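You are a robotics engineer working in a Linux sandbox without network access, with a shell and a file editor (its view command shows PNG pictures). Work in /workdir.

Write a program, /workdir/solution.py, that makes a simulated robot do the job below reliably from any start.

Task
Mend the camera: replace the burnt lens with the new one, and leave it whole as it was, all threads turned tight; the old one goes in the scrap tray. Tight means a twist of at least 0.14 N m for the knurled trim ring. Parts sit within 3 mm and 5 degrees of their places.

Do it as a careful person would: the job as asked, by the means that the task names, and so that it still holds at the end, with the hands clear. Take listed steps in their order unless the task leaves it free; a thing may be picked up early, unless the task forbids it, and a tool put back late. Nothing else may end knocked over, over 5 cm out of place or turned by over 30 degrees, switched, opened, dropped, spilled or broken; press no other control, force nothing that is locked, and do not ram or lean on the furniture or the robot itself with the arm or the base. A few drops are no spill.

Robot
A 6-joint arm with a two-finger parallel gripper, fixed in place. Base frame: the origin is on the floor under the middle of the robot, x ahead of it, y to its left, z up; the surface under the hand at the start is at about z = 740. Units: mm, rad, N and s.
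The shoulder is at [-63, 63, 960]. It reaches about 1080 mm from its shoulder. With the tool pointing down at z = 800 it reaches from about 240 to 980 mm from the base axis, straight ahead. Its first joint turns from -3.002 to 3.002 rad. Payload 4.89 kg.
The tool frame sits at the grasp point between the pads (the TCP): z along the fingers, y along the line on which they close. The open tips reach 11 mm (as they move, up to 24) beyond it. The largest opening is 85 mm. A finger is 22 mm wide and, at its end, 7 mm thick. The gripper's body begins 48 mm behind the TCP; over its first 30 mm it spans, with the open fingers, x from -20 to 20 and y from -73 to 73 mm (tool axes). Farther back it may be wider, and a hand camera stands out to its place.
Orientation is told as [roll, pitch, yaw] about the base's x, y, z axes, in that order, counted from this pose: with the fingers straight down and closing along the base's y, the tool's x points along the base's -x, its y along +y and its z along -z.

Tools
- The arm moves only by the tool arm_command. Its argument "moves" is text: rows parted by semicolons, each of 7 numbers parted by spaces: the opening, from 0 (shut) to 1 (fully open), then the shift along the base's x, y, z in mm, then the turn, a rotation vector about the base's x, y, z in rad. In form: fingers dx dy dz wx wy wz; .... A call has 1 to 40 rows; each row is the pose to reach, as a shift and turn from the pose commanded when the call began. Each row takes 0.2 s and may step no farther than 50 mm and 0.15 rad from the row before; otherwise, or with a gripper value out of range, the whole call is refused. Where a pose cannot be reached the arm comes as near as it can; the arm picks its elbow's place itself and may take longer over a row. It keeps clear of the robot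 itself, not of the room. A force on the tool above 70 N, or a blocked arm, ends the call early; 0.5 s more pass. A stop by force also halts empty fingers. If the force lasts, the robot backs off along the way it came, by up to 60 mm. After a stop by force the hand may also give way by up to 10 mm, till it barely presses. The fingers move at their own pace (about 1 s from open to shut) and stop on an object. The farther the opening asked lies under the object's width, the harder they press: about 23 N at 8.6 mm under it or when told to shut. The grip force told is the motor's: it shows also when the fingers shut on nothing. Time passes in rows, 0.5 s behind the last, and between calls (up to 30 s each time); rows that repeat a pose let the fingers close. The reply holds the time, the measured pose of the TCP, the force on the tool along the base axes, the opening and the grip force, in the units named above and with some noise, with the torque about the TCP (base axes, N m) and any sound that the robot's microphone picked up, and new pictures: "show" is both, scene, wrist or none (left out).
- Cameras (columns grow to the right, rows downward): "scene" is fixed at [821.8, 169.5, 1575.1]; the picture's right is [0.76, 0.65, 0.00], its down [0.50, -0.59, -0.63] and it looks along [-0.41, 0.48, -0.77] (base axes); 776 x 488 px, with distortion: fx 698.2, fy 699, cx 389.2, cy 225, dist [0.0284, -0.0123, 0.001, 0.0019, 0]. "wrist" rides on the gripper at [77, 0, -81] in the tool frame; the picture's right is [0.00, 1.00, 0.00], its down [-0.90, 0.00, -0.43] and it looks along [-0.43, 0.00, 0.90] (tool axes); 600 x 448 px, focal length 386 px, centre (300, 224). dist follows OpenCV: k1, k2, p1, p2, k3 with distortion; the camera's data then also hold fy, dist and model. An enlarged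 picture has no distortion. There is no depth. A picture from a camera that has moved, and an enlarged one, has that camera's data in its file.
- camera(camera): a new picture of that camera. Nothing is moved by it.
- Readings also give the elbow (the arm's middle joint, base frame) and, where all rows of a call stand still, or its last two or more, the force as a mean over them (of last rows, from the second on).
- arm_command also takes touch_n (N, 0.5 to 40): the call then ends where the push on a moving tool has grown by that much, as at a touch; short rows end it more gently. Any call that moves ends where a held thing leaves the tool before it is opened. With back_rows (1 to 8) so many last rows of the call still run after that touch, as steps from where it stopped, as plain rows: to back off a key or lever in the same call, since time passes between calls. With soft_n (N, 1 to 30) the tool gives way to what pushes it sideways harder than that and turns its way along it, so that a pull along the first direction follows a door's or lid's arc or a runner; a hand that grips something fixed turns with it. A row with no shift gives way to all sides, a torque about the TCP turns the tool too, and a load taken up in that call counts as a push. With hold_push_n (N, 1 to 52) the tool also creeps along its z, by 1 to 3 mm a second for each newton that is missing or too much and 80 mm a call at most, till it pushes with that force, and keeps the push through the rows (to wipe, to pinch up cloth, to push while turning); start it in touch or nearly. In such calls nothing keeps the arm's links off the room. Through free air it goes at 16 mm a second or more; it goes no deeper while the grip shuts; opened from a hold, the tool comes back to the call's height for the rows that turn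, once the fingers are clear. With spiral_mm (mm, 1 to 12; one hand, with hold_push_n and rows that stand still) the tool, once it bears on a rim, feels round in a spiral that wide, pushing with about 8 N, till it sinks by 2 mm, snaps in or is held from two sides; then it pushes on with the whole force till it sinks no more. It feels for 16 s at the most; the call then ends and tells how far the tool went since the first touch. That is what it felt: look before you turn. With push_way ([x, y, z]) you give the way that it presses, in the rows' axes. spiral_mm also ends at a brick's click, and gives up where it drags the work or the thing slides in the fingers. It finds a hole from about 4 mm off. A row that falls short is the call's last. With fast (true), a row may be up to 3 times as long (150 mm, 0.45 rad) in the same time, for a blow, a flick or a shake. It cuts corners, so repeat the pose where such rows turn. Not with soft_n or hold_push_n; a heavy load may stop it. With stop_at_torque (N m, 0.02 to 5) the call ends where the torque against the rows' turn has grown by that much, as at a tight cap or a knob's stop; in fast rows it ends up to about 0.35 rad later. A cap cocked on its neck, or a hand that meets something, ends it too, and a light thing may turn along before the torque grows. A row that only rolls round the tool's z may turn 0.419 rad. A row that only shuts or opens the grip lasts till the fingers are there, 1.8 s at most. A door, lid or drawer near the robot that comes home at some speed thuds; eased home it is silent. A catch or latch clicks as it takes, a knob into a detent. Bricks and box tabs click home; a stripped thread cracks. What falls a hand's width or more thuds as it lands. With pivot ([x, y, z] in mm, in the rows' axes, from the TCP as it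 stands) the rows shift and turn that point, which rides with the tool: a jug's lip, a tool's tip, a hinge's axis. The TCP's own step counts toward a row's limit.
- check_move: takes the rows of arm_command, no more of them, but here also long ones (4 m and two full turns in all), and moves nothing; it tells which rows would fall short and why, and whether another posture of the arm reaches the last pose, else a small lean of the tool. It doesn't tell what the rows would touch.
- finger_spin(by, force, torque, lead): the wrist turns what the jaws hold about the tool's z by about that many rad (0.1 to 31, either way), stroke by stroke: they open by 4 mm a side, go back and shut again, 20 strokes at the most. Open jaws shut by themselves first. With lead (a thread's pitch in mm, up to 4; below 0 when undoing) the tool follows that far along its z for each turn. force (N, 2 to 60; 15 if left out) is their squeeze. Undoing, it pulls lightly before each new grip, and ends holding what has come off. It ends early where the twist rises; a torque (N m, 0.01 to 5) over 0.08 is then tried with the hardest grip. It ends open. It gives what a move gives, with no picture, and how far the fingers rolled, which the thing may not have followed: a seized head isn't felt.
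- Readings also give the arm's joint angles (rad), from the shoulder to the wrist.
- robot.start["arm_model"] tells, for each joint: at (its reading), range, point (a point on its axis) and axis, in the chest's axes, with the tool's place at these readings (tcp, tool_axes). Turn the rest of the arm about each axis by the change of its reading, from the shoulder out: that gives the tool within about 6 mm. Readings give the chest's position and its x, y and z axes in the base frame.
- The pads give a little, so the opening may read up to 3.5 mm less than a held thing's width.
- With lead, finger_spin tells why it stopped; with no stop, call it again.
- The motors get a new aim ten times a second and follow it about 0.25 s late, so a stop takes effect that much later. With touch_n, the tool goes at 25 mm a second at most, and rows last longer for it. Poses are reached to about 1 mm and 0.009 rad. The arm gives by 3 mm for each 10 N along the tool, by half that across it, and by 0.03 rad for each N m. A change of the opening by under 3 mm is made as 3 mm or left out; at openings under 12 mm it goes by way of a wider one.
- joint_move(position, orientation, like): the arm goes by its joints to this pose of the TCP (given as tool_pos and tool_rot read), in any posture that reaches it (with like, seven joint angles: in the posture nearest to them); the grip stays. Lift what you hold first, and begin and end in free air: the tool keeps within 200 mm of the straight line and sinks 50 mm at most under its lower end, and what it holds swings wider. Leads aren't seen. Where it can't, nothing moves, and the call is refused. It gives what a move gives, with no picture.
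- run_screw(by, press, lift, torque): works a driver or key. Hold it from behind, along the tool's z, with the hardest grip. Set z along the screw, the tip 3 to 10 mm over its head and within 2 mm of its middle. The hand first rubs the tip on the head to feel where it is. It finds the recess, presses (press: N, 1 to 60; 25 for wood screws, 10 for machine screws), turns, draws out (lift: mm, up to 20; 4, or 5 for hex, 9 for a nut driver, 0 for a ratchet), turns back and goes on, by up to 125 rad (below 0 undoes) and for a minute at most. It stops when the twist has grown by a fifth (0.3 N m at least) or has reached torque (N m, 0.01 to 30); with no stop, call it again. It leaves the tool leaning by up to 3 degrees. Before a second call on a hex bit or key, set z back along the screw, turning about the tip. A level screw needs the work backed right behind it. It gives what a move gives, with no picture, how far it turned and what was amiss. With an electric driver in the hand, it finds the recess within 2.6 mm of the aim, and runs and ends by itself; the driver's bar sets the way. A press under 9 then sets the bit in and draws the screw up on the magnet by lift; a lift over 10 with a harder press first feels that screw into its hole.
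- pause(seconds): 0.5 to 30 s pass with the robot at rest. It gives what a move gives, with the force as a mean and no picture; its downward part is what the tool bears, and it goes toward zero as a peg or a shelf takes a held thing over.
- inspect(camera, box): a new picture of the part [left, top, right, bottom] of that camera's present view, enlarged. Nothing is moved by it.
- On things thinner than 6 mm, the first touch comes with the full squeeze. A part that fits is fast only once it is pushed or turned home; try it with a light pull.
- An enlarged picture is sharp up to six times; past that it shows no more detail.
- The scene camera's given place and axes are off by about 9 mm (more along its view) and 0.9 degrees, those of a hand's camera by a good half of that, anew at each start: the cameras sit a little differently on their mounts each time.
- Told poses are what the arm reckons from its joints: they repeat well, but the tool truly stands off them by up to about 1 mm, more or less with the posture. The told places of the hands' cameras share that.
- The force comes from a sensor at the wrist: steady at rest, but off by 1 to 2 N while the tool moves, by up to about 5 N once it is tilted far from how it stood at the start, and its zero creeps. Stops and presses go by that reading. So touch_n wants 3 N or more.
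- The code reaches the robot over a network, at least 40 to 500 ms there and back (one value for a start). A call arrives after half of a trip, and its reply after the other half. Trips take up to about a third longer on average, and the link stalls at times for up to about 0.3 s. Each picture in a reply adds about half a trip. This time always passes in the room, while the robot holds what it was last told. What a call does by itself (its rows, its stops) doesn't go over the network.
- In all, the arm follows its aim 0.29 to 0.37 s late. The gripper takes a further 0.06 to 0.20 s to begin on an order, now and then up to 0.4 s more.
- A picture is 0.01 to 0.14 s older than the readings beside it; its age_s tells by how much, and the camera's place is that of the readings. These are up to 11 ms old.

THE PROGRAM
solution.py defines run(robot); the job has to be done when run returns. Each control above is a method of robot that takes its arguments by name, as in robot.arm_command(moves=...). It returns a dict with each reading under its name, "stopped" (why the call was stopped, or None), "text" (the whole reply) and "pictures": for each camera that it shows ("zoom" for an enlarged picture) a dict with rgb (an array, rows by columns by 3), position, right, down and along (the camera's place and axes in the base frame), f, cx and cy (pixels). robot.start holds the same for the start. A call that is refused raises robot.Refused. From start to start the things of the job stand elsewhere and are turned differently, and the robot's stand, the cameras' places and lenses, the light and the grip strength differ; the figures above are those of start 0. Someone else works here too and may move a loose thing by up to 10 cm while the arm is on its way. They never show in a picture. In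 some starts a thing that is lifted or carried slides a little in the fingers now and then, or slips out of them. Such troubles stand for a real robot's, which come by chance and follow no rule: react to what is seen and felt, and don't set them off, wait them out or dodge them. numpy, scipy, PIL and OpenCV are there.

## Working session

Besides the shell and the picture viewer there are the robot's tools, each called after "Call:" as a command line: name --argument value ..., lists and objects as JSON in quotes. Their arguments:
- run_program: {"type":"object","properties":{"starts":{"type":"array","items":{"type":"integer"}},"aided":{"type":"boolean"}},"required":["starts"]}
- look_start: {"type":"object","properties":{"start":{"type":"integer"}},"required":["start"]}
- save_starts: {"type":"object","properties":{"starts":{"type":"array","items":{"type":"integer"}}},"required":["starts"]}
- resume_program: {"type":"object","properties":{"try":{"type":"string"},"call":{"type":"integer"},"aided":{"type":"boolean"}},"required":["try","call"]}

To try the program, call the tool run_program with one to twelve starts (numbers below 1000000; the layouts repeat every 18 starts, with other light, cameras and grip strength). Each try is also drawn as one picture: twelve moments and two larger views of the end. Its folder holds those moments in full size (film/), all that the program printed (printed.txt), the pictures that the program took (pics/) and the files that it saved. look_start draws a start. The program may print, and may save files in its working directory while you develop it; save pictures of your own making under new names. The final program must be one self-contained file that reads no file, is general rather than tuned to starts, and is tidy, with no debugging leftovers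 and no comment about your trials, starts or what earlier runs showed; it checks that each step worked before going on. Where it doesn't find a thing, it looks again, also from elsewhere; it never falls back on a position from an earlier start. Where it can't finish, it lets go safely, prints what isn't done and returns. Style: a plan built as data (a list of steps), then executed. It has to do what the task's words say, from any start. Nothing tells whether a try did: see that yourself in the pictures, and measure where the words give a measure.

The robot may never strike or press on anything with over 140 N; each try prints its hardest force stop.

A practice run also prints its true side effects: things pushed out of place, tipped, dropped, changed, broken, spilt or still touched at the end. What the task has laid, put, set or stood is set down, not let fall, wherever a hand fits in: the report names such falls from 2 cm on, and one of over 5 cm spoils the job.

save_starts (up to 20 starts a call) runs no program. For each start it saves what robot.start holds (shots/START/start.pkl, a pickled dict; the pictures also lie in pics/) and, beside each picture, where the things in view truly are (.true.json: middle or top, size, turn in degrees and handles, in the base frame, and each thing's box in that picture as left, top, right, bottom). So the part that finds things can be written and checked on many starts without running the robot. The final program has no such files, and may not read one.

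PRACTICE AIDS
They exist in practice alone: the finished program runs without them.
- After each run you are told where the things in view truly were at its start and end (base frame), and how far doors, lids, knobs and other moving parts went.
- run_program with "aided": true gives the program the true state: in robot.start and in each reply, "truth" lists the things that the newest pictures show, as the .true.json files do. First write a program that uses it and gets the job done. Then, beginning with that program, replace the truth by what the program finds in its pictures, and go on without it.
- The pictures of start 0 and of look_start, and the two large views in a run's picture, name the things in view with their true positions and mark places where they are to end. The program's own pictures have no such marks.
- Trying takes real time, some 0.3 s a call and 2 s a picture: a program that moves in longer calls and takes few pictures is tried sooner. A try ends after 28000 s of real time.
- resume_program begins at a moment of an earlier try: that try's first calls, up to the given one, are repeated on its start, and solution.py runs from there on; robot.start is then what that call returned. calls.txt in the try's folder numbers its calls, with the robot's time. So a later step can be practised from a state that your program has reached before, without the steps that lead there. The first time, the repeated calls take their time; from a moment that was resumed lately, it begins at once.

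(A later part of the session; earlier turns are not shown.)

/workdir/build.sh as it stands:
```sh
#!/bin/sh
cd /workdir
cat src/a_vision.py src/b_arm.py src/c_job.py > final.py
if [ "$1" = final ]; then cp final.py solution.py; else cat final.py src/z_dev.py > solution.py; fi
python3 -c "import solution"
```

Call:
run_program --starts '[4000,4001,4002,4003,4004,4005,4006,4007,4008,4009,4010,4011]'

```text
start 4000: the program ran to its end; ended at 590 s after 312 calls; force stops 0; side effects: none; picture: runs/065_start4000/film.png
truly, at the start (base frame, mm): new lens middle [480.0, 579.0, 752.0], turned -25.0 degrees; lamp ring middle [610.0, 660.0, 776.0], turned 0.0 degrees; clear dome middle [610.0, 660.0, 792.0], turned 0.0 degrees; knurled trim ring middle [610.0, 660.0, 774.0], turned 0.0 degrees; burnt lens middle [610.0, 660.0, 778.0], turned 0.0 degrees; wdc scrap top [440.0, 710.0, 744.0], turned 0.0 degrees
truly, at the end (base frame, mm): new lens middle [610.0, 660.0, 778.0], turned 0.0 degrees; lamp ring middle [610.0, 660.0, 776.0], turned 0.0 degrees; clear dome middle [610.0, 661.0, 792.0], turned 0.0 degrees; knurled trim ring middle [610.0, 660.0, 774.0], turned -1.0 degrees; burnt lens middle [441.0, 709.0, 756.0], turned 0.0 degrees; wdc scrap top [440.0, 710.0, 744.0], turned 0.0 degrees; scrap tray middle [440.0, 710.0, 753.0], turned 0.0 degrees; keypad board middle [260.0, 590.0, 764.0], turned 0.0 degrees; switch plate middle [260.0, 670.0, 756.0], turned 0.0 degrees; plate holder middle [260.0, 670.0, 747.0], turned 0.0 degrees; volume knob middle [260.0, 745.0, 753.0], turned 0.0 degrees; camera parts holder middle [795.0, 680.0, 743.0], turned 0.0 degrees; leaflet middle [646.0, 931.0, 873.0], turned -2.0 degrees
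The camera is mended.

start 4001: the program ran to its end; ended at 538 s after 284 calls; force stops 0; side effects: none; picture: runs/065_start4001/film.png
truly, at the start (base frame, mm): new lens middle [482.0, 611.0, 752.0], turned 90.0 degrees; lamp ring middle [560.0, 710.0, 776.0], turned 0.0 degrees; clear dome middle [560.0, 710.0, 792.0], turned 0.0 degrees; knurled trim ring middle [560.0, 710.0, 774.0], turned 0.0 degrees; burnt lens middle [560.0, 710.0, 778.0], turned 0.0 degrees; wdc scrap top [381.0, 677.0, 744.0], turned 14.0 degrees; keypad board middle [210.0, 640.0, 764.0], turned 0.0 degrees; keypad case middle [30.0, 700.0, 750.0], turned 0.0 degrees; switch plate middle [210.0, 720.0, 756.0], turned 0.0 degrees; plate holder middle [210.0, 720.0, 747.0], turned 0.0 degrees; volume knob middle [210.0, 795.0, 753.0], turned 0.0 degrees
truly, at the end (base frame, mm): new lens middle [560.0, 709.0, 778.0], turned 90.0 degrees; lamp ring middle [561.0, 710.0, 776.0], turned 0.0 degrees; clear dome middle [560.0, 710.0, 792.0], turned -5.0 degrees; knurled trim ring middle [560.0, 710.0, 774.0], turned -1.0 degrees; burnt lens middle [380.0, 676.0, 756.0], turned 0.0 degrees; wdc scrap top [381.0, 677.0, 744.0], turned 14.0 degrees; scrap tray middle [381.0, 677.0, 753.0], turned 14.0 degrees; keypad board middle [210.0, 640.0, 764.0], turned 0.0 degrees; switch plate middle [210.0, 720.0, 756.0], turned 0.0 degrees; plate holder middle [210.0, 720.0, 747.0], turned 0.0 degrees; camera parts holder middle [745.0, 730.0, 743.0], turned 0.0 degrees; volume knob middle [210.0, 795.0, 753.0], turned 0.0 degrees; leaflet middle [631.0, 965.0, 873.0], turned 0.0 degrees
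The camera is mended.

start 4002: the program ran to its end; ended at 632 s after 288 calls; force stops 0; side effects: none; picture: runs/065_start4002/film.png
truly, at the start (base frame, mm): new lens middle [487.0, 571.0, 752.0], turned -121.0 degrees; lamp ring middle [560.0, 660.0, 776.0], turned 0.0 degrees; clear dome middle [560.0, 660.0, 792.0], turned 0.0 degrees; knurled trim ring middle [560.0, 660.0, 774.0], turned 0.0 degrees; burnt lens middle [560.0, 660.0, 778.0], turned 0.0 degrees; wdc scrap top [390.0, 710.0, 744.0], turned 0.0 degrees; keypad board middle [210.0, 590.0, 764.0], turned 0.0 degrees
truly, at the end (base frame, mm): new lens middle [560.0, 660.0, 778.0], turned -179.0 degrees; lamp ring middle [560.0, 660.0, 776.0], turned 0.0 degrees; clear dome middle [560.0, 660.0, 792.0], turned -1.0 degrees; knurled trim ring middle [560.0, 660.0, 774.0], turned -1.0 degrees; burnt lens middle [390.0, 709.0, 756.0], turned 2.0 degrees; wdc scrap top [390.0, 710.0, 744.0], turned 0.0 degrees; scrap tray middle [390.0, 710.0, 753.0], turned 0.0 degrees; keypad board middle [210.0, 590.0, 764.0], turned 0.0 degrees; switch plate middle [210.0, 670.0, 756.0], turned 0.0 degrees; plate holder middle [210.0, 670.0, 747.0], turned 0.0 degrees; camera parts holder middle [745.0, 680.0, 743.0], turned 0.0 degrees; volume knob middle [210.0, 745.0, 753.0], turned 0.0 degrees; leaflet middle [672.0, 922.0, 873.0], turned 2.0 degrees
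The camera is mended.

start 4003: the program ran to its end; ended at 709 s after 379 calls; force stops 0; side effects: none; picture: runs/065_start4003/film.png
truly, at the start (base frame, mm): new lens middle [500.0, 754.0, 752.0], turned 169.0 degrees; lamp ring middle [510.0, 660.0, 776.0], turned 0.0 degrees; clear dome middle [510.0, 660.0, 792.0], turned 0.0 degrees; knurled trim ring middle [510.0, 660.0, 774.0], turned 0.0 degrees; burnt lens middle [510.0, 660.0, 778.0], turned 0.0 degrees; wdc scrap top [340.0, 710.0, 744.0], turned 0.0 degrees
truly, at the end (base frame, mm): new lens middle [510.0, 660.0, 778.0], turned 180.0 degrees; lamp ring middle [510.0, 660.0, 776.0], turned 0.0 degrees; clear dome middle [511.0, 660.0, 792.0], turned -2.0 degrees; knurled trim ring middle [510.0, 660.0, 774.0], turned -1.0 degrees; burnt lens middle [340.0, 709.0, 756.0], turned 0.0 degrees; wdc scrap top [340.0, 710.0, 744.0], turned 0.0 degrees; scrap tray middle [340.0, 710.0, 753.0], turned 0.0 degrees; keypad board middle [160.0, 590.0, 764.0], turned 0.0 degrees; switch plate middle [160.0, 670.0, 756.0], turned 0.0 degrees; plate holder middle [160.0, 670.0, 747.0], turned 0.0 degrees; camera parts holder middle [695.0, 680.0, 743.0], turned 0.0 degrees; leaflet middle [553.0, 914.0, 873.0], turned 0.0 degrees
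Trouble: the part has slipped out of the fingers
The camera is mended.

start 4004: the program ran to its end; ended at 551 s after 291 calls; force stops 0; side effects: none; picture: runs/065_start4004/film.png
truly, at the start (base frame, mm): new lens middle [493.0, 746.0, 752.0], turned -95.0 degrees; lamp ring middle [610.0, 660.0, 776.0], turned 0.0 degrees; clear dome middle [610.0, 660.0, 792.0], turned 0.0 degrees; knurled trim ring middle [610.0, 660.0, 774.0], turned 0.0 degrees; burnt lens middle [610.0, 660.0, 778.0], turned 0.0 degrees; wdc scrap top [463.0, 513.0, 744.0], turned 170.0 degrees; scrap tray middle [463.0, 513.0, 753.0], turned 170.0 degrees; keypad board middle [260.0, 590.0, 764.0], turned 0.0 degrees; switch plate middle [260.0, 670.0, 756.0], turned 0.0 degrees; plate holder middle [260.0, 670.0, 747.0], turned 0.0 degrees
truly, at the end (base frame, mm): new lens middle [610.0, 660.0, 778.0], turned -90.0 degrees; lamp ring middle [610.0, 659.0, 776.0], turned 0.0 degrees; clear dome middle [610.0, 660.0, 792.0], turned -2.0 degrees; knurled trim ring middle [610.0, 660.0, 774.0], turned -2.0 degrees; burnt lens middle [463.0, 512.0, 756.0], turned 0.0 degrees; wdc scrap top [463.0, 513.0, 744.0], turned 170.0 degrees; scrap tray middle [463.0, 513.0, 753.0], turned 170.0 degrees; keypad board middle [260.0, 590.0, 764.0], turned 0.0 degrees; switch plate middle [260.0, 670.0, 756.0], turned 0.0 degrees; plate holder middle [260.0, 670.0, 747.0], turned 0.0 degrees; camera parts holder middle [795.0, 680.0, 743.0], turned 0.0 degrees; leaflet middle [600.0, 933.0, 873.0], turned 1.0 degrees
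The camera is mended.

start 4005: the program ran to its end; ended at 563 s after 293 calls; force stops 0; side effects: none; picture: runs/065_start4005/film.png
truly, at the start (base frame, mm): new lens middle [597.0, 494.0, 752.0], turned 146.0 degrees; lamp ring middle [610.0, 660.0, 776.0], turned 0.0 degrees; clear dome middle [610.0, 660.0, 792.0], turned 0.0 degrees; knurled trim ring middle [610.0, 660.0, 774.0], turned 0.0 degrees; burnt lens middle [610.0, 660.0, 778.0], turned 0.0 degrees; wdc scrap top [435.0, 580.0, 744.0], turned 71.0 degrees; keypad case middle [80.0, 650.0, 750.0], turned 0.0 degrees; keypad board middle [260.0, 590.0, 764.0], turned 0.0 degrees; switch plate middle [260.0, 670.0, 756.0], turned 0.0 degrees; plate holder middle [260.0, 670.0, 747.0], turned 0.0 degrees; volume knob middle [260.0, 745.0, 753.0], turned 0.0 degrees
truly, at the end (base frame, mm): new lens middle [610.0, 660.0, 778.0], turned 90.0 degrees; lamp ring middle [610.0, 660.0, 776.0], turned 0.0 degrees; clear dome middle [610.0, 660.0, 792.0], turned -1.0 degrees; knurled trim ring middle [610.0, 660.0, 774.0], turned -1.0 degrees; burnt lens middle [435.0, 579.0, 756.0], turned 0.0 degrees; wdc scrap top [435.0, 580.0, 744.0], turned 71.0 degrees; scrap tray middle [435.0, 580.0, 753.0], turned 71.0 degrees; keypad board middle [260.0, 590.0, 764.0], turned 0.0 degrees; switch plate middle [260.0, 670.0, 756.0], turned 0.0 degrees; plate holder middle [260.0, 670.0, 747.0], turned 0.0 degrees; volume knob middle [260.0, 745.0, 753.0], turned 0.0 degrees; camera parts holder middle [795.0, 680.0, 743.0], turned 0.0 degrees; leaflet middle [717.0, 927.0, 873.0], turned 0.0 degrees
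The camera is mended.

start 4006: the program ran to its end; ended at 573 s after 298 calls; force stops 0; side effects: none; picture: runs/065_start4006/film.png
truly, at the start (base frame, mm): new lens middle [564.0, 591.0, 752.0], turned 56.0 degrees; lamp ring middle [610.0, 660.0, 776.0], turned 0.0 degrees; clear dome middle [610.0, 660.0, 792.0], turned 0.0 degrees; knurled trim ring middle [610.0, 660.0, 774.0], turned 0.0 degrees; burnt lens middle [610.0, 660.0, 778.0], turned 0.0 degrees; wdc scrap top [444.0, 588.0, 744.0], turned -91.0 degrees; keypad case middle [80.0, 650.0, 750.0], turned 0.0 degrees; keypad board middle [260.0, 590.0, 764.0], turned 0.0 degrees; switch plate middle [260.0, 670.0, 756.0], turned 0.0 degrees; plate holder middle [260.0, 670.0, 747.0], turned 0.0 degrees
truly, at the end (base frame, mm): new lens middle [610.0, 660.0, 778.0], turned 0.0 degrees; lamp ring middle [610.0, 659.0, 776.0], turned 0.0 degrees; clear dome middle [610.0, 660.0, 792.0], turned 0.0 degrees; knurled trim ring middle [610.0, 660.0, 774.0], turned -1.0 degrees; burnt lens middle [444.0, 587.0, 756.0], turned 0.0 degrees; wdc scrap top [444.0, 588.0, 744.0], turned -91.0 degrees; scrap tray middle [444.0, 588.0, 753.0], turned -91.0 degrees; keypad board middle [260.0, 590.0, 764.0], turned 0.0 degrees; switch plate middle [260.0, 670.0, 756.0], turned 0.0 degrees; plate holder middle [260.0, 670.0, 747.0], turned 0.0 degrees; camera parts holder middle [795.0, 680.0, 743.0], turned 0.0 degrees; leaflet middle [656.0, 925.0, 873.0], turned 1.0 degrees
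The camera is mended.

start 4007: the program ran to its end; ended at 572 s after 303 calls; force stops 0; side effects: none; picture: runs/065_start4007/film.png
truly, at the start (base frame, mm): new lens middle [404.0, 533.0, 752.0], turned -22.0 degrees; lamp ring middle [560.0, 660.0, 776.0], turned 0.0 degrees; clear dome middle [560.0, 660.0, 792.0], turned 0.0 degrees; knurled trim ring middle [560.0, 660.0, 774.0], turned 0.0 degrees; burnt lens middle [560.0, 660.0, 778.0], turned 0.0 degrees; wdc scrap top [390.0, 710.0, 744.0], turned 0.0 degrees; keypad board middle [210.0, 590.0, 764.0], turned 0.0 degrees; switch plate middle [210.0, 670.0, 756.0], turned 0.0 degrees; plate holder middle [210.0, 670.0, 747.0], turned 0.0 degrees; volume knob middle [210.0, 745.0, 753.0], turned 0.0 degrees; keypad case middle [30.0, 650.0, 750.0], turned 0.0 degrees; scrap tray middle [390.0, 710.0, 753.0], turned 0.0 degrees
truly, at the end (base frame, mm): new lens middle [560.0, 660.0, 778.0], turned 0.0 degrees; lamp ring middle [560.0, 660.0, 776.0], turned 0.0 degrees; clear dome middle [560.0, 660.0, 792.0], turned -1.0 degrees; knurled trim ring middle [560.0, 660.0, 774.0], turned 1.0 degrees; burnt lens middle [390.0, 709.0, 756.0], turned 0.0 degrees; wdc scrap top [390.0, 710.0, 744.0], turned 0.0 degrees; scrap tray middle [390.0, 710.0, 753.0], turned 0.0 degrees; keypad board middle [210.0, 590.0, 764.0], turned 0.0 degrees; switch plate middle [210.0, 670.0, 756.0], turned 0.0 degrees; plate holder middle [210.0, 670.0, 747.0], turned 0.0 degrees; camera parts holder middle [745.0, 680.0, 743.0], turned 0.0 degrees; leaflet middle [654.0, 917.0, 873.0], turned 0.0 degrees
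The camera is mended.

start 4008: the program ran to its end; ended at 637 s after 287 calls; force stops 0; side effects: none; picture: runs/065_start4008/film.png
truly, at the start (base frame, mm): new lens middle [448.0, 565.0, 752.0], turned -166.0 degrees; lamp ring middle [610.0, 660.0, 776.0], turned 0.0 degrees; clear dome middle [610.0, 660.0, 792.0], turned 0.0 degrees; knurled trim ring middle [610.0, 660.0, 774.0], turned 0.0 degrees; burnt lens middle [610.0, 660.0, 778.0], turned 0.0 degrees; wdc scrap top [440.0, 710.0, 744.0], turned 0.0 degrees; keypad case middle [80.0, 650.0, 750.0], turned 0.0 degrees; keypad board middle [260.0, 590.0, 764.0], turned 0.0 degrees; switch plate middle [260.0, 670.0, 756.0], turned 0.0 degrees; plate holder middle [260.0, 670.0, 747.0], turned 0.0 degrees; volume knob middle [260.0, 745.0, 753.0], turned 0.0 degrees
truly, at the end (base frame, mm): new lens middle [610.0, 660.0, 778.0], turned -180.0 degrees; lamp ring middle [610.0, 660.0, 776.0], turned 0.0 degrees; clear dome middle [610.0, 661.0, 792.0], turned -1.0 degrees; knurled trim ring middle [610.0, 660.0, 774.0], turned 0.0 degrees; burnt lens middle [439.0, 710.0, 756.0], turned 0.0 degrees; wdc scrap top [440.0, 710.0, 744.0], turned 0.0 degrees; scrap tray middle [440.0, 710.0, 753.0], turned 0.0 degrees; keypad board middle [260.0, 590.0, 764.0], turned 0.0 degrees; switch plate middle [260.0, 670.0, 756.0], turned 0.0 degrees; plate holder middle [260.0, 670.0, 747.0], turned 0.0 degrees; camera parts holder middle [795.0, 680.0, 743.0], turned 0.0 degrees; leaflet middle [597.0, 937.0, 873.0], turned -4.0 degrees
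The camera is mended.

start 4009: the program ran to its end; ended at 662 s after 305 calls; force stops 0; side effects: none; picture: runs/065_start4009/film.png
truly, at the start (base frame, mm): new lens middle [479.0, 511.0, 752.0], turned -144.0 degrees; lamp ring middle [610.0, 660.0, 776.0], turned 0.0 degrees; clear dome middle [610.0, 660.0, 792.0], turned 0.0 degrees; knurled trim ring middle [610.0, 660.0, 774.0], turned 0.0 degrees; burnt lens middle [610.0, 660.0, 778.0], turned 0.0 degrees; wdc scrap top [443.0, 630.0, 744.0], turned 88.0 degrees; keypad board middle [260.0, 590.0, 764.0], turned 0.0 degrees; switch plate middle [260.0, 670.0, 756.0], turned 0.0 degrees; scrap tray middle [443.0, 630.0, 753.0], turned 88.0 degrees; plate holder middle [260.0, 670.0, 747.0], turned 0.0 degrees; volume knob middle [260.0, 745.0, 753.0], turned 0.0 degrees; keypad case middle [80.0, 650.0, 750.0], turned 0.0 degrees
truly, at the end (base frame, mm): new lens middle [610.0, 660.0, 778.0], turned -180.0 degrees; lamp ring middle [610.0, 660.0, 776.0], turned 0.0 degrees; clear dome middle [611.0, 660.0, 792.0], turned 0.0 degrees; knurled trim ring middle [610.0, 660.0, 774.0], turned 0.0 degrees; burnt lens middle [442.0, 629.0, 756.0], turned 15.0 degrees; wdc scrap top [443.0, 630.0, 744.0], turned 88.0 degrees; scrap tray middle [443.0, 630.0, 753.0], turned 88.0 degrees; keypad board middle [260.0, 590.0, 764.0], turned 0.0 degrees; plate holder middle [260.0, 670.0, 747.0], turned 0.0 degrees; volume knob middle [260.0, 745.0, 753.0], turned 0.0 degrees; camera parts holder middle [795.0, 680.0, 743.0], turned 0.0 degrees; leaflet middle [701.0, 927.0, 873.0], turned -2.0 degrees
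The camera is mended.

start 4010: the program ran to its end; ended at 713 s after 326 calls; force stops 0; side effects: none; picture: runs/065_start4010/film.png
truly, at the start (base frame, mm): new lens middle [456.0, 645.0, 752.0], turned -51.0 degrees; lamp ring middle [560.0, 760.0, 776.0], turned 0.0 degrees; clear dome middle [560.0, 760.0, 792.0], turned 0.0 degrees; knurled trim ring middle [560.0, 760.0, 774.0], turned 0.0 degrees; burnt lens middle [560.0, 760.0, 778.0], turned 0.0 degrees; wdc scrap top [390.0, 810.0, 744.0], turned 0.0 degrees
truly, at the end (base frame, mm): new lens middle [561.0, 760.0, 778.0], turned -90.0 degrees; lamp ring middle [561.0, 760.0, 776.0], turned 0.0 degrees; clear dome middle [561.0, 760.0, 792.0], turned 1.0 degrees; knurled trim ring middle [560.0, 760.0, 774.0], turned 0.0 degrees; burnt lens middle [390.0, 809.0, 756.0], turned 0.0 degrees; wdc scrap top [390.0, 810.0, 744.0], turned 0.0 degrees; scrap tray middle [390.0, 810.0, 753.0], turned 0.0 degrees; keypad board middle [210.0, 690.0, 764.0], turned 0.0 degrees; switch plate middle [210.0, 770.0, 756.0], turned 0.0 degrees; plate holder middle [210.0, 770.0, 747.0], turned 0.0 degrees; camera parts holder middle [745.0, 780.0, 743.0], turned 0.0 degrees; volume knob middle [210.0, 845.0, 753.0], turned 0.0 degrees; leaflet middle [475.0, 1032.0, 873.0], turned 5.0 degrees
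The camera is mended.

start 4011: the program ran to its end; ended at 592 s after 313 calls; force stops 0; side effects: none; picture: runs/065_start4011/film.png
truly, at the start (base frame, mm): new lens middle [517.0, 519.0, 752.0], turned 6.0 degrees; lamp ring middle [610.0, 660.0, 776.0], turned 0.0 degrees; clear dome middle [610.0, 660.0, 792.0], turned 0.0 degrees; knurled trim ring middle [610.0, 660.0, 774.0], turned 0.0 degrees; burnt lens middle [610.0, 660.0, 778.0], turned 0.0 degrees; wdc scrap top [468.0, 677.0, 744.0], turned -88.0 degrees; keypad board middle [260.0, 590.0, 764.0], turned 0.0 degrees; switch plate middle [260.0, 670.0, 756.0], turned 0.0 degrees; plate holder middle [260.0, 670.0, 747.0], turned 0.0 degrees
truly, at the end (base frame, mm): new lens middle [611.0, 660.0, 778.0], turned 0.0 degrees; lamp ring middle [611.0, 660.0, 776.0], turned 0.0 degrees; clear dome middle [610.0, 660.0, 792.0], turned 0.0 degrees; knurled trim ring middle [610.0, 660.0, 774.0], turned -1.0 degrees; burnt lens middle [468.0, 677.0, 756.0], turned 0.0 degrees; wdc scrap top [468.0, 677.0, 744.0], turned -88.0 degrees; scrap tray middle [468.0, 677.0, 753.0], turned -88.0 degrees; keypad board middle [260.0, 590.0, 764.0], turned 0.0 degrees; switch plate middle [260.0, 670.0, 756.0], turned 0.0 degrees; plate holder middle [260.0, 670.0, 747.0], turned 0.0 degrees; volume knob middle [260.0, 745.0, 753.0], turned 0.0 degrees; camera parts holder middle [795.0, 680.0, 743.0], turned 0.0 degrees
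The camera is mended.
```

View /workdir/runs/065_start4003/film.png

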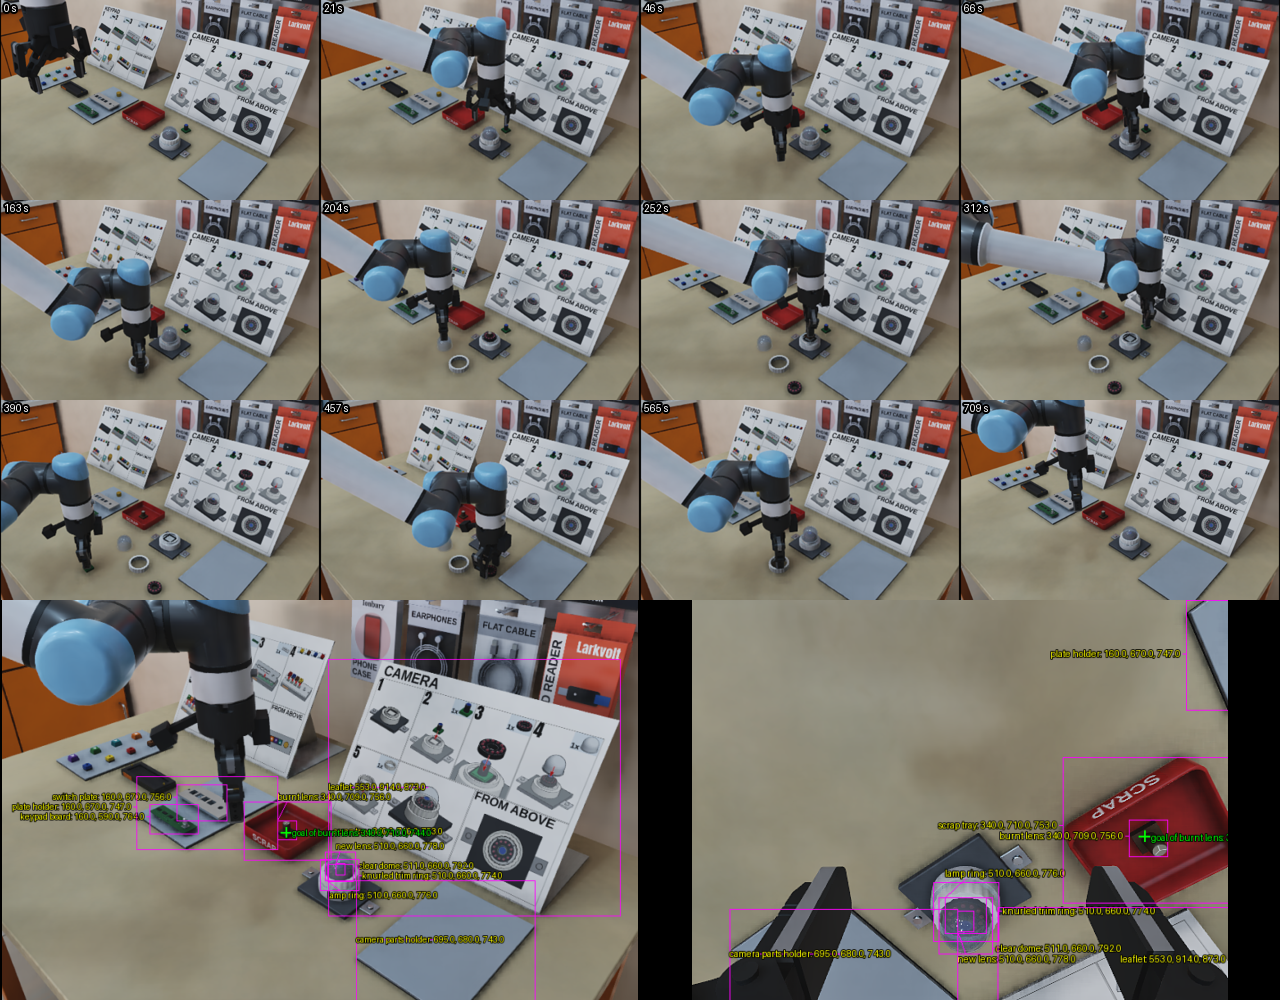

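Call:
run_program --starts '[3009,4012,4013,4014,4015,4016,4017,4018,4019,4020,4021,4022]'

```text
start 3009: the program ran to its end; ended at 567 s after 300 calls; force stops 0; side effects: none; picture: runs/066_start3009/film.png
truly, at the start (base frame, mm): new lens middle [723.0, 554.0, 752.0], turned -93.0 degrees; lamp ring middle [660.0, 660.0, 776.0], turned 0.0 degrees; clear dome middle [660.0, 660.0, 792.0], turned 0.0 degrees; knurled trim ring middle [660.0, 660.0, 774.0], turned 0.0 degrees; burnt lens middle [660.0, 660.0, 778.0], turned 0.0 degrees; wdc scrap top [567.0, 510.0, 744.0], turned -9.0 degrees; scrap tray middle [567.0, 510.0, 753.0], turned -9.0 degrees; keypad board middle [310.0, 590.0, 764.0], turned 0.0 degrees
truly, at the end (base frame, mm): new lens middle [660.0, 660.0, 778.0], turned -90.0 degrees; lamp ring middle [660.0, 660.0, 776.0], turned 0.0 degrees; clear dome middle [660.0, 660.0, 792.0], turned -1.0 degrees; knurled trim ring middle [660.0, 660.0, 774.0], turned -1.0 degrees; burnt lens middle [566.0, 509.0, 756.0], turned 0.0 degrees; wdc scrap top [567.0, 510.0, 744.0], turned -9.0 degrees; scrap tray middle [567.0, 510.0, 753.0], turned -9.0 degrees; keypad board middle [310.0, 590.0, 764.0], turned 0.0 degrees; switch plate middle [310.0, 670.0, 756.0], turned 0.0 degrees; plate holder middle [310.0, 670.0, 747.0], turned 0.0 degrees; volume knob middle [310.0, 745.0, 753.0], turned 0.0 degrees; camera parts holder middle [845.0, 680.0, 743.0], turned 0.0 degrees; leaflet middle [727.0, 933.0, 873.0], turned 3.0 degrees
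The camera is mended.

start 4012: the program ran to its end; ended at 558 s after 301 calls; force stops 0; side effects: none; picture: runs/066_start4012/film.png
truly, at the start (base frame, mm): new lens middle [728.0, 528.0, 752.0], turned -138.0 degrees; lamp ring middle [660.0, 660.0, 776.0], turned 0.0 degrees; clear dome middle [660.0, 660.0, 792.0], turned 0.0 degrees; knurled trim ring middle [660.0, 660.0, 774.0], turned 0.0 degrees; burnt lens middle [660.0, 660.0, 778.0], turned 0.0 degrees; wdc scrap top [503.0, 694.0, 744.0], turned -62.0 degrees; keypad board middle [310.0, 590.0, 764.0], turned 0.0 degrees; switch plate middle [310.0, 670.0, 756.0], turned 0.0 degrees; scrap tray middle [503.0, 694.0, 753.0], turned -62.0 degrees; plate holder middle [310.0, 670.0, 747.0], turned 0.0 degrees
truly, at the end (base frame, mm): new lens middle [660.0, 660.0, 778.0], turned -180.0 degrees; lamp ring middle [660.0, 660.0, 776.0], turned 0.0 degrees; clear dome middle [660.0, 659.0, 792.0], turned -1.0 degrees; knurled trim ring middle [660.0, 660.0, 774.0], turned 0.0 degrees; burnt lens middle [504.0, 693.0, 756.0], turned 15.0 degrees; wdc scrap top [503.0, 694.0, 744.0], turned -62.0 degrees; scrap tray middle [503.0, 694.0, 753.0], turned -62.0 degrees; keypad board middle [310.0, 590.0, 764.0], turned 0.0 degrees; switch plate middle [310.0, 670.0, 756.0], turned 0.0 degrees; plate holder middle [310.0, 670.0, 747.0], turned 0.0 degrees; volume knob middle [310.0, 745.0, 753.0], turned 0.0 degrees; camera parts holder middle [845.0, 680.0, 743.0], turned 0.0 degrees; leaflet middle [662.0, 934.0, 873.0], turned 1.0 degrees
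The camera is mended.

start 4013: the program ran to its end; ended at 585 s after 318 calls; force stops 0; side effects: none; picture: runs/066_start4013/film.png
truly, at the start (base frame, mm): new lens middle [353.0, 602.0, 752.0], turned -106.0 degrees; lamp ring middle [510.0, 660.0, 776.0], turned 0.0 degrees; clear dome middle [510.0, 660.0, 792.0], turned 0.0 degrees; knurled trim ring middle [510.0, 660.0, 774.0], turned 0.0 degrees; burnt lens middle [510.0, 660.0, 778.0], turned 0.0 degrees; wdc scrap top [340.0, 710.0, 744.0], turned 0.0 degrees
truly, at the end (base frame, mm): new lens middle [510.0, 660.0, 778.0], turned -90.0 degrees; lamp ring middle [510.0, 660.0, 776.0], turned 1.0 degrees; clear dome middle [510.0, 660.0, 792.0], turned -1.0 degrees; knurled trim ring middle [510.0, 660.0, 774.0], turned -2.0 degrees; burnt lens middle [340.0, 709.0, 756.0], turned 0.0 degrees; wdc scrap top [340.0, 710.0, 744.0], turned 0.0 degrees; scrap tray middle [340.0, 710.0, 753.0], turned 0.0 degrees; keypad board middle [160.0, 590.0, 764.0], turned 0.0 degrees; switch plate middle [160.0, 670.0, 756.0], turned 0.0 degrees; plate holder middle [160.0, 670.0, 747.0], turned 0.0 degrees; camera parts holder middle [695.0, 680.0, 743.0], turned 0.0 degrees; volume knob middle [160.0, 745.0, 753.0], turned 0.0 degrees; leaflet middle [531.0, 939.0, 873.0], turned -1.0 degrees
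The camera is mended.

start 4014: the program ran to its end; ended at 603 s after 296 calls; force stops 0; side effects: none; picture: runs/066_start4014/film.png
truly, at the start (base frame, mm): new lens middle [515.0, 496.0, 752.0], turned -35.0 degrees; lamp ring middle [610.0, 660.0, 776.0], turned 0.0 degrees; clear dome middle [610.0, 660.0, 792.0], turned 0.0 degrees; knurled trim ring middle [610.0, 660.0, 774.0], turned 0.0 degrees; burnt lens middle [610.0, 660.0, 778.0], turned 0.0 degrees; wdc scrap top [440.0, 710.0, 744.0], turned 0.0 degrees
truly, at the end (base frame, mm): new lens middle [610.0, 660.0, 778.0], turned -89.0 degrees; lamp ring middle [610.0, 660.0, 776.0], turned 0.0 degrees; clear dome middle [611.0, 660.0, 792.0], turned -1.0 degrees; knurled trim ring middle [610.0, 660.0, 774.0], turned -1.0 degrees; burnt lens middle [440.0, 710.0, 756.0], turned 1.0 degrees; wdc scrap top [440.0, 710.0, 744.0], turned 0.0 degrees; scrap tray middle [440.0, 710.0, 753.0], turned 0.0 degrees; keypad board middle [260.0, 590.0, 764.0], turned 0.0 degrees; switch plate middle [260.0, 670.0, 756.0], turned 0.0 degrees; plate holder middle [260.0, 670.0, 747.0], turned 0.0 degrees; volume knob middle [260.0, 745.0, 753.0], turned 0.0 degrees; camera parts holder middle [795.0, 680.0, 743.0], turned 0.0 degrees; leaflet middle [569.0, 926.0, 873.0], turned -6.0 degrees
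The camera is mended.

start 4015: the program ran to its end; ended at 602 s after 304 calls; force stops 0; side effects: none; picture: runs/066_start4015/film.png
truly, at the start (base frame, mm): new lens middle [494.0, 491.0, 752.0], turned -85.0 degrees; lamp ring middle [510.0, 660.0, 776.0], turned 0.0 degrees; clear dome middle [510.0, 660.0, 792.0], turned 0.0 degrees; knurled trim ring middle [510.0, 660.0, 774.0], turned 0.0 degrees; burnt lens middle [510.0, 660.0, 778.0], turned 0.0 degrees; wdc scrap top [340.0, 710.0, 744.0], turned 0.0 degrees
truly, at the end (base frame, mm): new lens middle [510.0, 660.0, 778.0], turned -90.0 degrees; lamp ring middle [510.0, 660.0, 776.0], turned 0.0 degrees; clear dome middle [510.0, 660.0, 792.0], turned -1.0 degrees; knurled trim ring middle [510.0, 660.0, 774.0], turned -1.0 degrees; burnt lens middle [340.0, 709.0, 756.0], turned 0.0 degrees; wdc scrap top [340.0, 710.0, 744.0], turned 0.0 degrees; scrap tray middle [340.0, 710.0, 753.0], turned 0.0 degrees; keypad board middle [160.0, 590.0, 764.0], turned 0.0 degrees; switch plate middle [160.0, 670.0, 756.0], turned 0.0 degrees; plate holder middle [160.0, 670.0, 747.0], turned 0.0 degrees; camera parts holder middle [695.0, 680.0, 743.0], turned 0.0 degrees; volume knob middle [160.0, 745.0, 753.0], turned 0.0 degrees; leaflet middle [573.0, 938.0, 873.0], turned -2.0 degrees
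The camera is mended.

start 4016: the program ran to its end; ended at 571 s after 311 calls; force stops 0; side effects: none; picture: runs/066_start4016/film.png
truly, at the start (base frame, mm): new lens middle [490.0, 611.0, 752.0], turned -134.0 degrees; lamp ring middle [510.0, 710.0, 776.0], turned 0.0 degrees; clear dome middle [510.0, 710.0, 792.0], turned 0.0 degrees; knurled trim ring middle [510.0, 710.0, 774.0], turned 0.0 degrees; burnt lens middle [510.0, 710.0, 778.0], turned 0.0 degrees; wdc scrap top [373.0, 632.0, 744.0], turned 163.0 degrees; scrap tray middle [373.0, 632.0, 753.0], turned 163.0 degrees; keypad board middle [160.0, 640.0, 764.0], turned 0.0 degrees
truly, at the end (base frame, mm): new lens middle [510.0, 710.0, 778.0], turned -180.0 degrees; lamp ring middle [510.0, 709.0, 776.0], turned 0.0 degrees; clear dome middle [511.0, 710.0, 792.0], turned -1.0 degrees; knurled trim ring middle [510.0, 710.0, 774.0], turned -1.0 degrees; burnt lens middle [373.0, 631.0, 756.0], turned 0.0 degrees; wdc scrap top [373.0, 632.0, 744.0], turned 163.0 degrees; scrap tray middle [373.0, 632.0, 753.0], turned 163.0 degrees; keypad board middle [160.0, 640.0, 764.0], turned 0.0 degrees; switch plate middle [160.0, 720.0, 756.0], turned 0.0 degrees; plate holder middle [160.0, 720.0, 747.0], turned 0.0 degrees; camera parts holder middle [695.0, 730.0, 743.0], turned 0.0 degrees; volume knob middle [160.0, 795.0, 753.0], turned 0.0 degrees; leaflet middle [569.0, 976.0, 873.0], turned -1.0 degrees
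The camera is mended.

start 4017: the program ran to its end; ended at 531 s after 279 calls; force stops 0; side effects: none; picture: runs/066_start4017/film.png
truly, at the start (base frame, mm): new lens middle [723.0, 554.0, 752.0], turned -93.0 degrees; lamp ring middle [660.0, 660.0, 776.0], turned 0.0 degrees; clear dome middle [660.0, 660.0, 792.0], turned 0.0 degrees; knurled trim ring middle [660.0, 660.0, 774.0], turned 0.0 degrees; burnt lens middle [660.0, 660.0, 778.0], turned 0.0 degrees; wdc scrap top [567.0, 510.0, 744.0], turned -9.0 degrees; keypad board middle [310.0, 590.0, 764.0], turned 0.0 degrees; switch plate middle [310.0, 670.0, 756.0], turned 0.0 degrees; scrap tray middle [567.0, 510.0, 753.0], turned -9.0 degrees; plate holder middle [310.0, 670.0, 747.0], turned 0.0 degrees; volume knob middle [310.0, 745.0, 753.0], turned 0.0 degrees; keypad case middle [130.0, 650.0, 750.0], turned 0.0 degrees
truly, at the end (base frame, mm): new lens middle [660.0, 659.0, 778.0], turned -90.0 degrees; lamp ring middle [660.0, 660.0, 776.0], turned 0.0 degrees; clear dome middle [660.0, 660.0, 792.0], turned 0.0 degrees; knurled trim ring middle [660.0, 660.0, 774.0], turned -1.0 degrees; burnt lens middle [567.0, 509.0, 756.0], turned 0.0 degrees; wdc scrap top [567.0, 510.0, 744.0], turned -9.0 degrees; scrap tray middle [567.0, 510.0, 753.0], turned -9.0 degrees; keypad board middle [310.0, 590.0, 764.0], turned 0.0 degrees; switch plate middle [310.0, 670.0, 756.0], turned 0.0 degrees; plate holder middle [310.0, 670.0, 747.0], turned 0.0 degrees; volume knob middle [310.0, 745.0, 753.0], turned 0.0 degrees; camera parts holder middle [845.0, 680.0, 743.0], turned 0.0 degrees; leaflet middle [727.0, 933.0, 873.0], turned 3.0 degrees
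The camera is mended.

start 4018: the program ran to its end; ended at 585 s after 299 calls; force stops 0; side effects: none; picture: runs/066_start4018/film.png
truly, at the start (base frame, mm): new lens middle [480.0, 579.0, 752.0], turned -25.0 degrees; lamp ring middle [610.0, 660.0, 776.0], turned 0.0 degrees; clear dome middle [610.0, 660.0, 792.0], turned 0.0 degrees; knurled trim ring middle [610.0, 660.0, 774.0], turned 0.0 degrees; burnt lens middle [610.0, 660.0, 778.0], turned 0.0 degrees; wdc scrap top [440.0, 710.0, 744.0], turned 0.0 degrees; keypad case middle [80.0, 650.0, 750.0], turned 0.0 degrees; keypad board middle [260.0, 590.0, 764.0], turned 0.0 degrees; switch plate middle [260.0, 670.0, 756.0], turned 0.0 degrees; plate holder middle [260.0, 670.0, 747.0], turned 0.0 degrees; volume knob middle [260.0, 745.0, 753.0], turned 0.0 degrees
truly, at the end (base frame, mm): new lens middle [610.0, 660.0, 778.0], turned 0.0 degrees; lamp ring middle [610.0, 660.0, 776.0], turned 0.0 degrees; clear dome middle [610.0, 660.0, 792.0], turned -1.0 degrees; knurled trim ring middle [610.0, 660.0, 774.0], turned -1.0 degrees; burnt lens middle [439.0, 710.0, 756.0], turned 0.0 degrees; wdc scrap top [440.0, 710.0, 744.0], turned 0.0 degrees; scrap tray middle [440.0, 710.0, 753.0], turned 0.0 degrees; keypad board middle [260.0, 590.0, 764.0], turned 0.0 degrees; switch plate middle [260.0, 670.0, 756.0], turned 0.0 degrees; plate holder middle [260.0, 670.0, 747.0], turned 0.0 degrees; volume knob middle [260.0, 745.0, 753.0], turned 0.0 degrees; camera parts holder middle [795.0, 680.0, 743.0], turned 0.0 degrees; leaflet middle [646.0, 931.0, 873.0], turned -2.0 degrees
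The camera is mended.

start 4019: the program ran to its end; ended at 559 s after 281 calls; force stops 0; side effects: none; picture: runs/066_start4019/film.png
truly, at the start (base frame, mm): new lens middle [482.0, 611.0, 752.0], turned 90.0 degrees; lamp ring middle [560.0, 710.0, 776.0], turned 0.0 degrees; clear dome middle [560.0, 710.0, 792.0], turned 0.0 degrees; knurled trim ring middle [560.0, 710.0, 774.0], turned 0.0 degrees; burnt lens middle [560.0, 710.0, 778.0], turned 0.0 degrees; wdc scrap top [381.0, 677.0, 744.0], turned 14.0 degrees
truly, at the end (base frame, mm): new lens middle [560.0, 710.0, 778.0], turned 90.0 degrees; lamp ring middle [560.0, 710.0, 776.0], turned 0.0 degrees; clear dome middle [560.0, 710.0, 792.0], turned -1.0 degrees; knurled trim ring middle [560.0, 710.0, 774.0], turned -2.0 degrees; burnt lens middle [381.0, 677.0, 756.0], turned 0.0 degrees; wdc scrap top [381.0, 677.0, 744.0], turned 14.0 degrees; scrap tray middle [381.0, 677.0, 753.0], turned 14.0 degrees; keypad board middle [210.0, 640.0, 764.0], turned 0.0 degrees; switch plate middle [210.0, 720.0, 756.0], turned 0.0 degrees; plate holder middle [210.0, 720.0, 747.0], turned 0.0 degrees; camera parts holder middle [745.0, 730.0, 743.0], turned 0.0 degrees; volume knob middle [210.0, 795.0, 753.0], turned 0.0 degrees; leaflet middle [631.0, 965.0, 873.0], turned 0.0 degrees
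The camera is mended.

start 4020: the program ran to its end; ended at 554 s after 282 calls; force stops 0; side effects: none; picture: runs/066_start4020/film.png
truly, at the start (base frame, mm): new lens middle [487.0, 571.0, 752.0], turned -121.0 degrees; lamp ring middle [560.0, 660.0, 776.0], turned 0.0 degrees; clear dome middle [560.0, 660.0, 792.0], turned 0.0 degrees; knurled trim ring middle [560.0, 660.0, 774.0], turned 0.0 degrees; burnt lens middle [560.0, 660.0, 778.0], turned 0.0 degrees; wdc scrap top [390.0, 710.0, 744.0], turned 0.0 degrees; keypad case middle [30.0, 650.0, 750.0], turned 0.0 degrees; keypad board middle [210.0, 590.0, 764.0], turned 0.0 degrees; switch plate middle [210.0, 670.0, 756.0], turned 0.0 degrees; plate holder middle [210.0, 670.0, 747.0], turned 0.0 degrees; volume knob middle [210.0, 745.0, 753.0], turned 0.0 degrees; leaflet middle [30.0, 949.0, 873.0], turned 0.0 degrees; scrap tray middle [390.0, 710.0, 753.0], turned 0.0 degrees
truly, at the end (base frame, mm): new lens middle [560.0, 660.0, 778.0], turned -180.0 degrees; lamp ring middle [560.0, 660.0, 776.0], turned 0.0 degrees; clear dome middle [561.0, 660.0, 792.0], turned 0.0 degrees; knurled trim ring middle [560.0, 660.0, 774.0], turned -2.0 degrees; burnt lens middle [390.0, 710.0, 756.0], turned 0.0 degrees; wdc scrap top [390.0, 710.0, 744.0], turned 0.0 degrees; scrap tray middle [390.0, 710.0, 753.0], turned 0.0 degrees; keypad board middle [210.0, 590.0, 764.0], turned 0.0 degrees; switch plate middle [210.0, 670.0, 756.0], turned 0.0 degrees; plate holder middle [210.0, 670.0, 747.0], turned 0.0 degrees; camera parts holder middle [745.0, 680.0, 743.0], turned 0.0 degrees; volume knob middle [210.0, 745.0, 753.0], turned 0.0 degrees; leaflet middle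 [672.0, 922.0, 873.0], turned 2.0 degrees
The camera is mended.

start 4021: the program ran to its end; ended at 570 s after 290 calls; force stops 0; side effects: none; picture: runs/066_start4021/film.png
truly, at the start (base frame, mm): new lens middle [500.0, 754.0, 752.0], turned 169.0 degrees; lamp ring middle [510.0, 660.0, 776.0], turned 0.0 degrees; clear dome middle [510.0, 660.0, 792.0], turned 0.0 degrees; knurled trim ring middle [510.0, 660.0, 774.0], turned 0.0 degrees; burnt lens middle [510.0, 660.0, 778.0], turned 0.0 degrees; wdc scrap top [340.0, 710.0, 744.0], turned 0.0 degrees; keypad board middle [160.0, 590.0, 764.0], turned 0.0 degrees; keypad case middle [-20.0, 650.0, 750.0], turned 0.0 degrees; switch plate middle [160.0, 670.0, 756.0], turned 0.0 degrees; plate holder middle [160.0, 670.0, 747.0], turned 0.0 degrees; volume knob middle [160.0, 745.0, 753.0], turned 0.0 degrees
truly, at the end (base frame, mm): new lens middle [510.0, 660.0, 778.0], turned -180.0 degrees; lamp ring middle [510.0, 660.0, 776.0], turned 0.0 degrees; clear dome middle [510.0, 660.0, 792.0], turned -1.0 degrees; knurled trim ring middle [510.0, 660.0, 774.0], turned -1.0 degrees; burnt lens middle [340.0, 710.0, 756.0], turned 0.0 degrees; wdc scrap top [340.0, 710.0, 744.0], turned 0.0 degrees; scrap tray middle [340.0, 710.0, 753.0], turned 0.0 degrees; keypad board middle [160.0, 590.0, 764.0], turned 0.0 degrees; switch plate middle [160.0, 670.0, 756.0], turned 0.0 degrees; plate holder middle [160.0, 670.0, 747.0], turned 0.0 degrees; camera parts holder middle [695.0, 680.0, 743.0], turned 0.0 degrees; leaflet middle [553.0, 914.0, 873.0], turned 0.0 degrees
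The camera is mended.

start 4022: the program ran to its end; ended at 542 s after 283 calls; force stops 0; side effects: none; picture: runs/066_start4022/film.png
truly, at the start (base frame, mm): new lens middle [493.0, 746.0, 752.0], turned -95.0 degrees; lamp ring middle [610.0, 660.0, 776.0], turned 0.0 degrees; clear dome middle [610.0, 660.0, 792.0], turned 0.0 degrees; knurled trim ring middle [610.0, 660.0, 774.0], turned 0.0 degrees; burnt lens middle [610.0, 660.0, 778.0], turned 0.0 degrees; wdc scrap top [463.0, 513.0, 744.0], turned 170.0 degrees; keypad board middle [260.0, 590.0, 764.0], turned 0.0 degrees; switch plate middle [260.0, 670.0, 756.0], turned 0.0 degrees; plate holder middle [260.0, 670.0, 747.0], turned 0.0 degrees; scrap tray middle [463.0, 513.0, 753.0], turned 170.0 degrees; keypad case middle [80.0, 650.0, 750.0], turned 0.0 degrees; volume knob middle [260.0, 745.0, 753.0], turned 0.0 degrees
truly, at the end (base frame, mm): new lens middle [610.0, 660.0, 778.0], turned -90.0 degrees; lamp ring middle [610.0, 660.0, 776.0], turned 0.0 degrees; clear dome middle [610.0, 660.0, 792.0], turned -1.0 degrees; knurled trim ring middle [610.0, 660.0, 774.0], turned -1.0 degrees; burnt lens middle [462.0, 512.0, 756.0], turned 0.0 degrees; wdc scrap top [463.0, 513.0, 744.0], turned 170.0 degrees; scrap tray middle [463.0, 513.0, 753.0], turned 170.0 degrees; keypad board middle [260.0, 590.0, 764.0], turned 0.0 degrees; switch plate middle [260.0, 670.0, 756.0], turned 0.0 degrees; plate holder middle [260.0, 670.0, 747.0], turned 0.0 degrees; camera parts holder middle [795.0, 680.0, 743.0], turned 0.0 degrees; leaflet middle [600.0, 933.0, 873.0], turned 1.0 degrees
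The camera is mended.
```

```bash
cd /workdir && md5sum solution.py runs/065_start4000/solution.py runs/066_start4022/solution.py && rm -rf src_066 && cp -r src src_066 && cat runs/06[56]_*/printed.txt | sort | uniq -c && awk '$2>300 && $2<400 {printf "%s:%s:%s  ", $1,$2,substr($4,1,5)}' runs/065_start4003/calls.txt | fold -w 200; echo; ./build.sh; md5sum solution.py
```

```text
3b1c588b1a68978702d392b1b5059f38  solution.py
3b1c588b1a68978702d392b1b5059f38  runs/065_start4000/solution.py
3b1c588b1a68978702d392b1b5059f38  runs/066_start4022/solution.py
     24 The camera is mended.
      1 Trouble: the part has slipped out of the fingers
158:300.8:arm_c  159:302.5:arm_c  160:302.6:inspe  161:304.5:arm_c  162:306.5:arm_c  163:308.4:arm_c  164:310.2:arm_c  165:312.4:arm_c  166:312.5:inspe  167:314.2:arm_c  168:315.9:arm_c  169:317.1:arm
_c  170:318.2:arm_c  171:320.6:arm_c  172:321.8:arm_c  173:321.9:check  174:323.2:arm_c  175:323.3:inspe  176:323.5:inspe  177:325.6:check  178:326.9:arm_c  179:327.0:camer  180:330.1:inspe  181:333.5
:arm_c  182:333.6:check  183:338.0:arm_c  184:338.1:inspe  185:340.5:arm_c  186:340.7:check  187:342.3:arm_c  188:344.3:arm_c  189:346.4:arm_c  190:348.6:arm_c  191:350.4:arm_c  192:352.2:arm_c  193:3
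54.1:arm_c  194:354.3:inspe  195:354.5:check  196:356.1:arm_c  197:360.9:arm_c  198:361.0:camer  199:361.1:inspe  200:361.4:check  201:365.8:arm_c  202:370.6:arm_c  203:372.6:arm_c  204:374.2:arm_c  2
05:375.8:arm_c  206:377.3:arm_c  207:377.4:check  208:379.2:arm_c  209:382.0:arm_c  210:384.6:arm_c  211:386.3:arm_c  212:386.4:inspe  213:388.3:arm_c  214:390.3:arm_c  215:392.2:arm_c  216:394.0:arm_
c  217:395.8:arm_c  218:398.0:arm_c  219:398.1:inspe  220:399.8:arm_c  
9f9ac026b5a2f104e835109c6caa9c66  solution.py
```

Call:
run_program --starts '[4001,4003]' --aided true

```text
start 4001: the program ran to its end; ended at 552 s after 292 calls; force stops 0; side effects: none; picture: runs/067_start4001/film.png
truly, at the start (base frame, mm): new lens middle [482.0, 611.0, 752.0], turned 90.0 degrees; lamp ring middle [560.0, 710.0, 776.0], turned 0.0 degrees; clear dome middle [560.0, 710.0, 792.0], turned 0.0 degrees; knurled trim ring middle [560.0, 710.0, 774.0], turned 0.0 degrees; burnt lens middle [560.0, 710.0, 778.0], turned 0.0 degrees; wdc scrap top [381.0, 677.0, 744.0], turned 14.0 degrees; keypad board middle [210.0, 640.0, 764.0], turned 0.0 degrees; keypad case middle [30.0, 700.0, 750.0], turned 0.0 degrees; switch plate middle [210.0, 720.0, 756.0], turned 0.0 degrees; plate holder middle [210.0, 720.0, 747.0], turned 0.0 degrees; volume knob middle [210.0, 795.0, 753.0], turned 0.0 degrees
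truly, at the end (base frame, mm): new lens middle [560.0, 709.0, 778.0], turned 90.0 degrees; lamp ring middle [560.0, 710.0, 776.0], turned 0.0 degrees; clear dome middle [560.0, 710.0, 792.0], turned -3.0 degrees; knurled trim ring middle [560.0, 710.0, 774.0], turned -1.0 degrees; burnt lens middle [381.0, 676.0, 756.0], turned 0.0 degrees; wdc scrap top [381.0, 677.0, 744.0], turned 14.0 degrees; scrap tray middle [381.0, 677.0, 753.0], turned 14.0 degrees; keypad board middle [210.0, 640.0, 764.0], turned 0.0 degrees; switch plate middle [210.0, 720.0, 756.0], turned 0.0 degrees; plate holder middle [210.0, 720.0, 747.0], turned 0.0 degrees; camera parts holder middle [745.0, 730.0, 743.0], turned 0.0 degrees; volume knob middle [210.0, 795.0, 753.0], turned 0.0 degrees; leaflet middle [631.0, 965.0, 873.0], turned 0.0 degrees
The camera is mended.

start 4003: the program ran to its end; ended at 588 s after 304 calls; force stops 0; side effects: none; picture: runs/067_start4003/film.png
truly, at the start (base frame, mm): new lens middle [500.0, 754.0, 752.0], turned 169.0 degrees; lamp ring middle [510.0, 660.0, 776.0], turned 0.0 degrees; clear dome middle [510.0, 660.0, 792.0], turned 0.0 degrees; knurled trim ring middle [510.0, 660.0, 774.0], turned 0.0 degrees; burnt lens middle [510.0, 660.0, 778.0], turned 0.0 degrees; wdc scrap top [340.0, 710.0, 744.0], turned 0.0 degrees
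truly, at the end (base frame, mm): new lens middle [510.0, 660.0, 778.0], turned 180.0 degrees; lamp ring middle [510.0, 660.0, 776.0], turned 0.0 degrees; clear dome middle [510.0, 660.0, 792.0], turned -1.0 degrees; knurled trim ring middle [510.0, 660.0, 774.0], turned -1.0 degrees; burnt lens middle [340.0, 709.0, 756.0], turned 0.0 degrees; wdc scrap top [340.0, 710.0, 744.0], turned 0.0 degrees; scrap tray middle [340.0, 710.0, 753.0], turned 0.0 degrees; keypad board middle [160.0, 590.0, 764.0], turned 0.0 degrees; switch plate middle [160.0, 670.0, 756.0], turned 0.0 degrees; plate holder middle [160.0, 670.0, 747.0], turned 0.0 degrees; camera parts holder middle [695.0, 680.0, 743.0], turned 0.0 degrees; leaflet middle [553.0, 914.0, 873.0], turned 0.0 degrees
The camera is mended.
```

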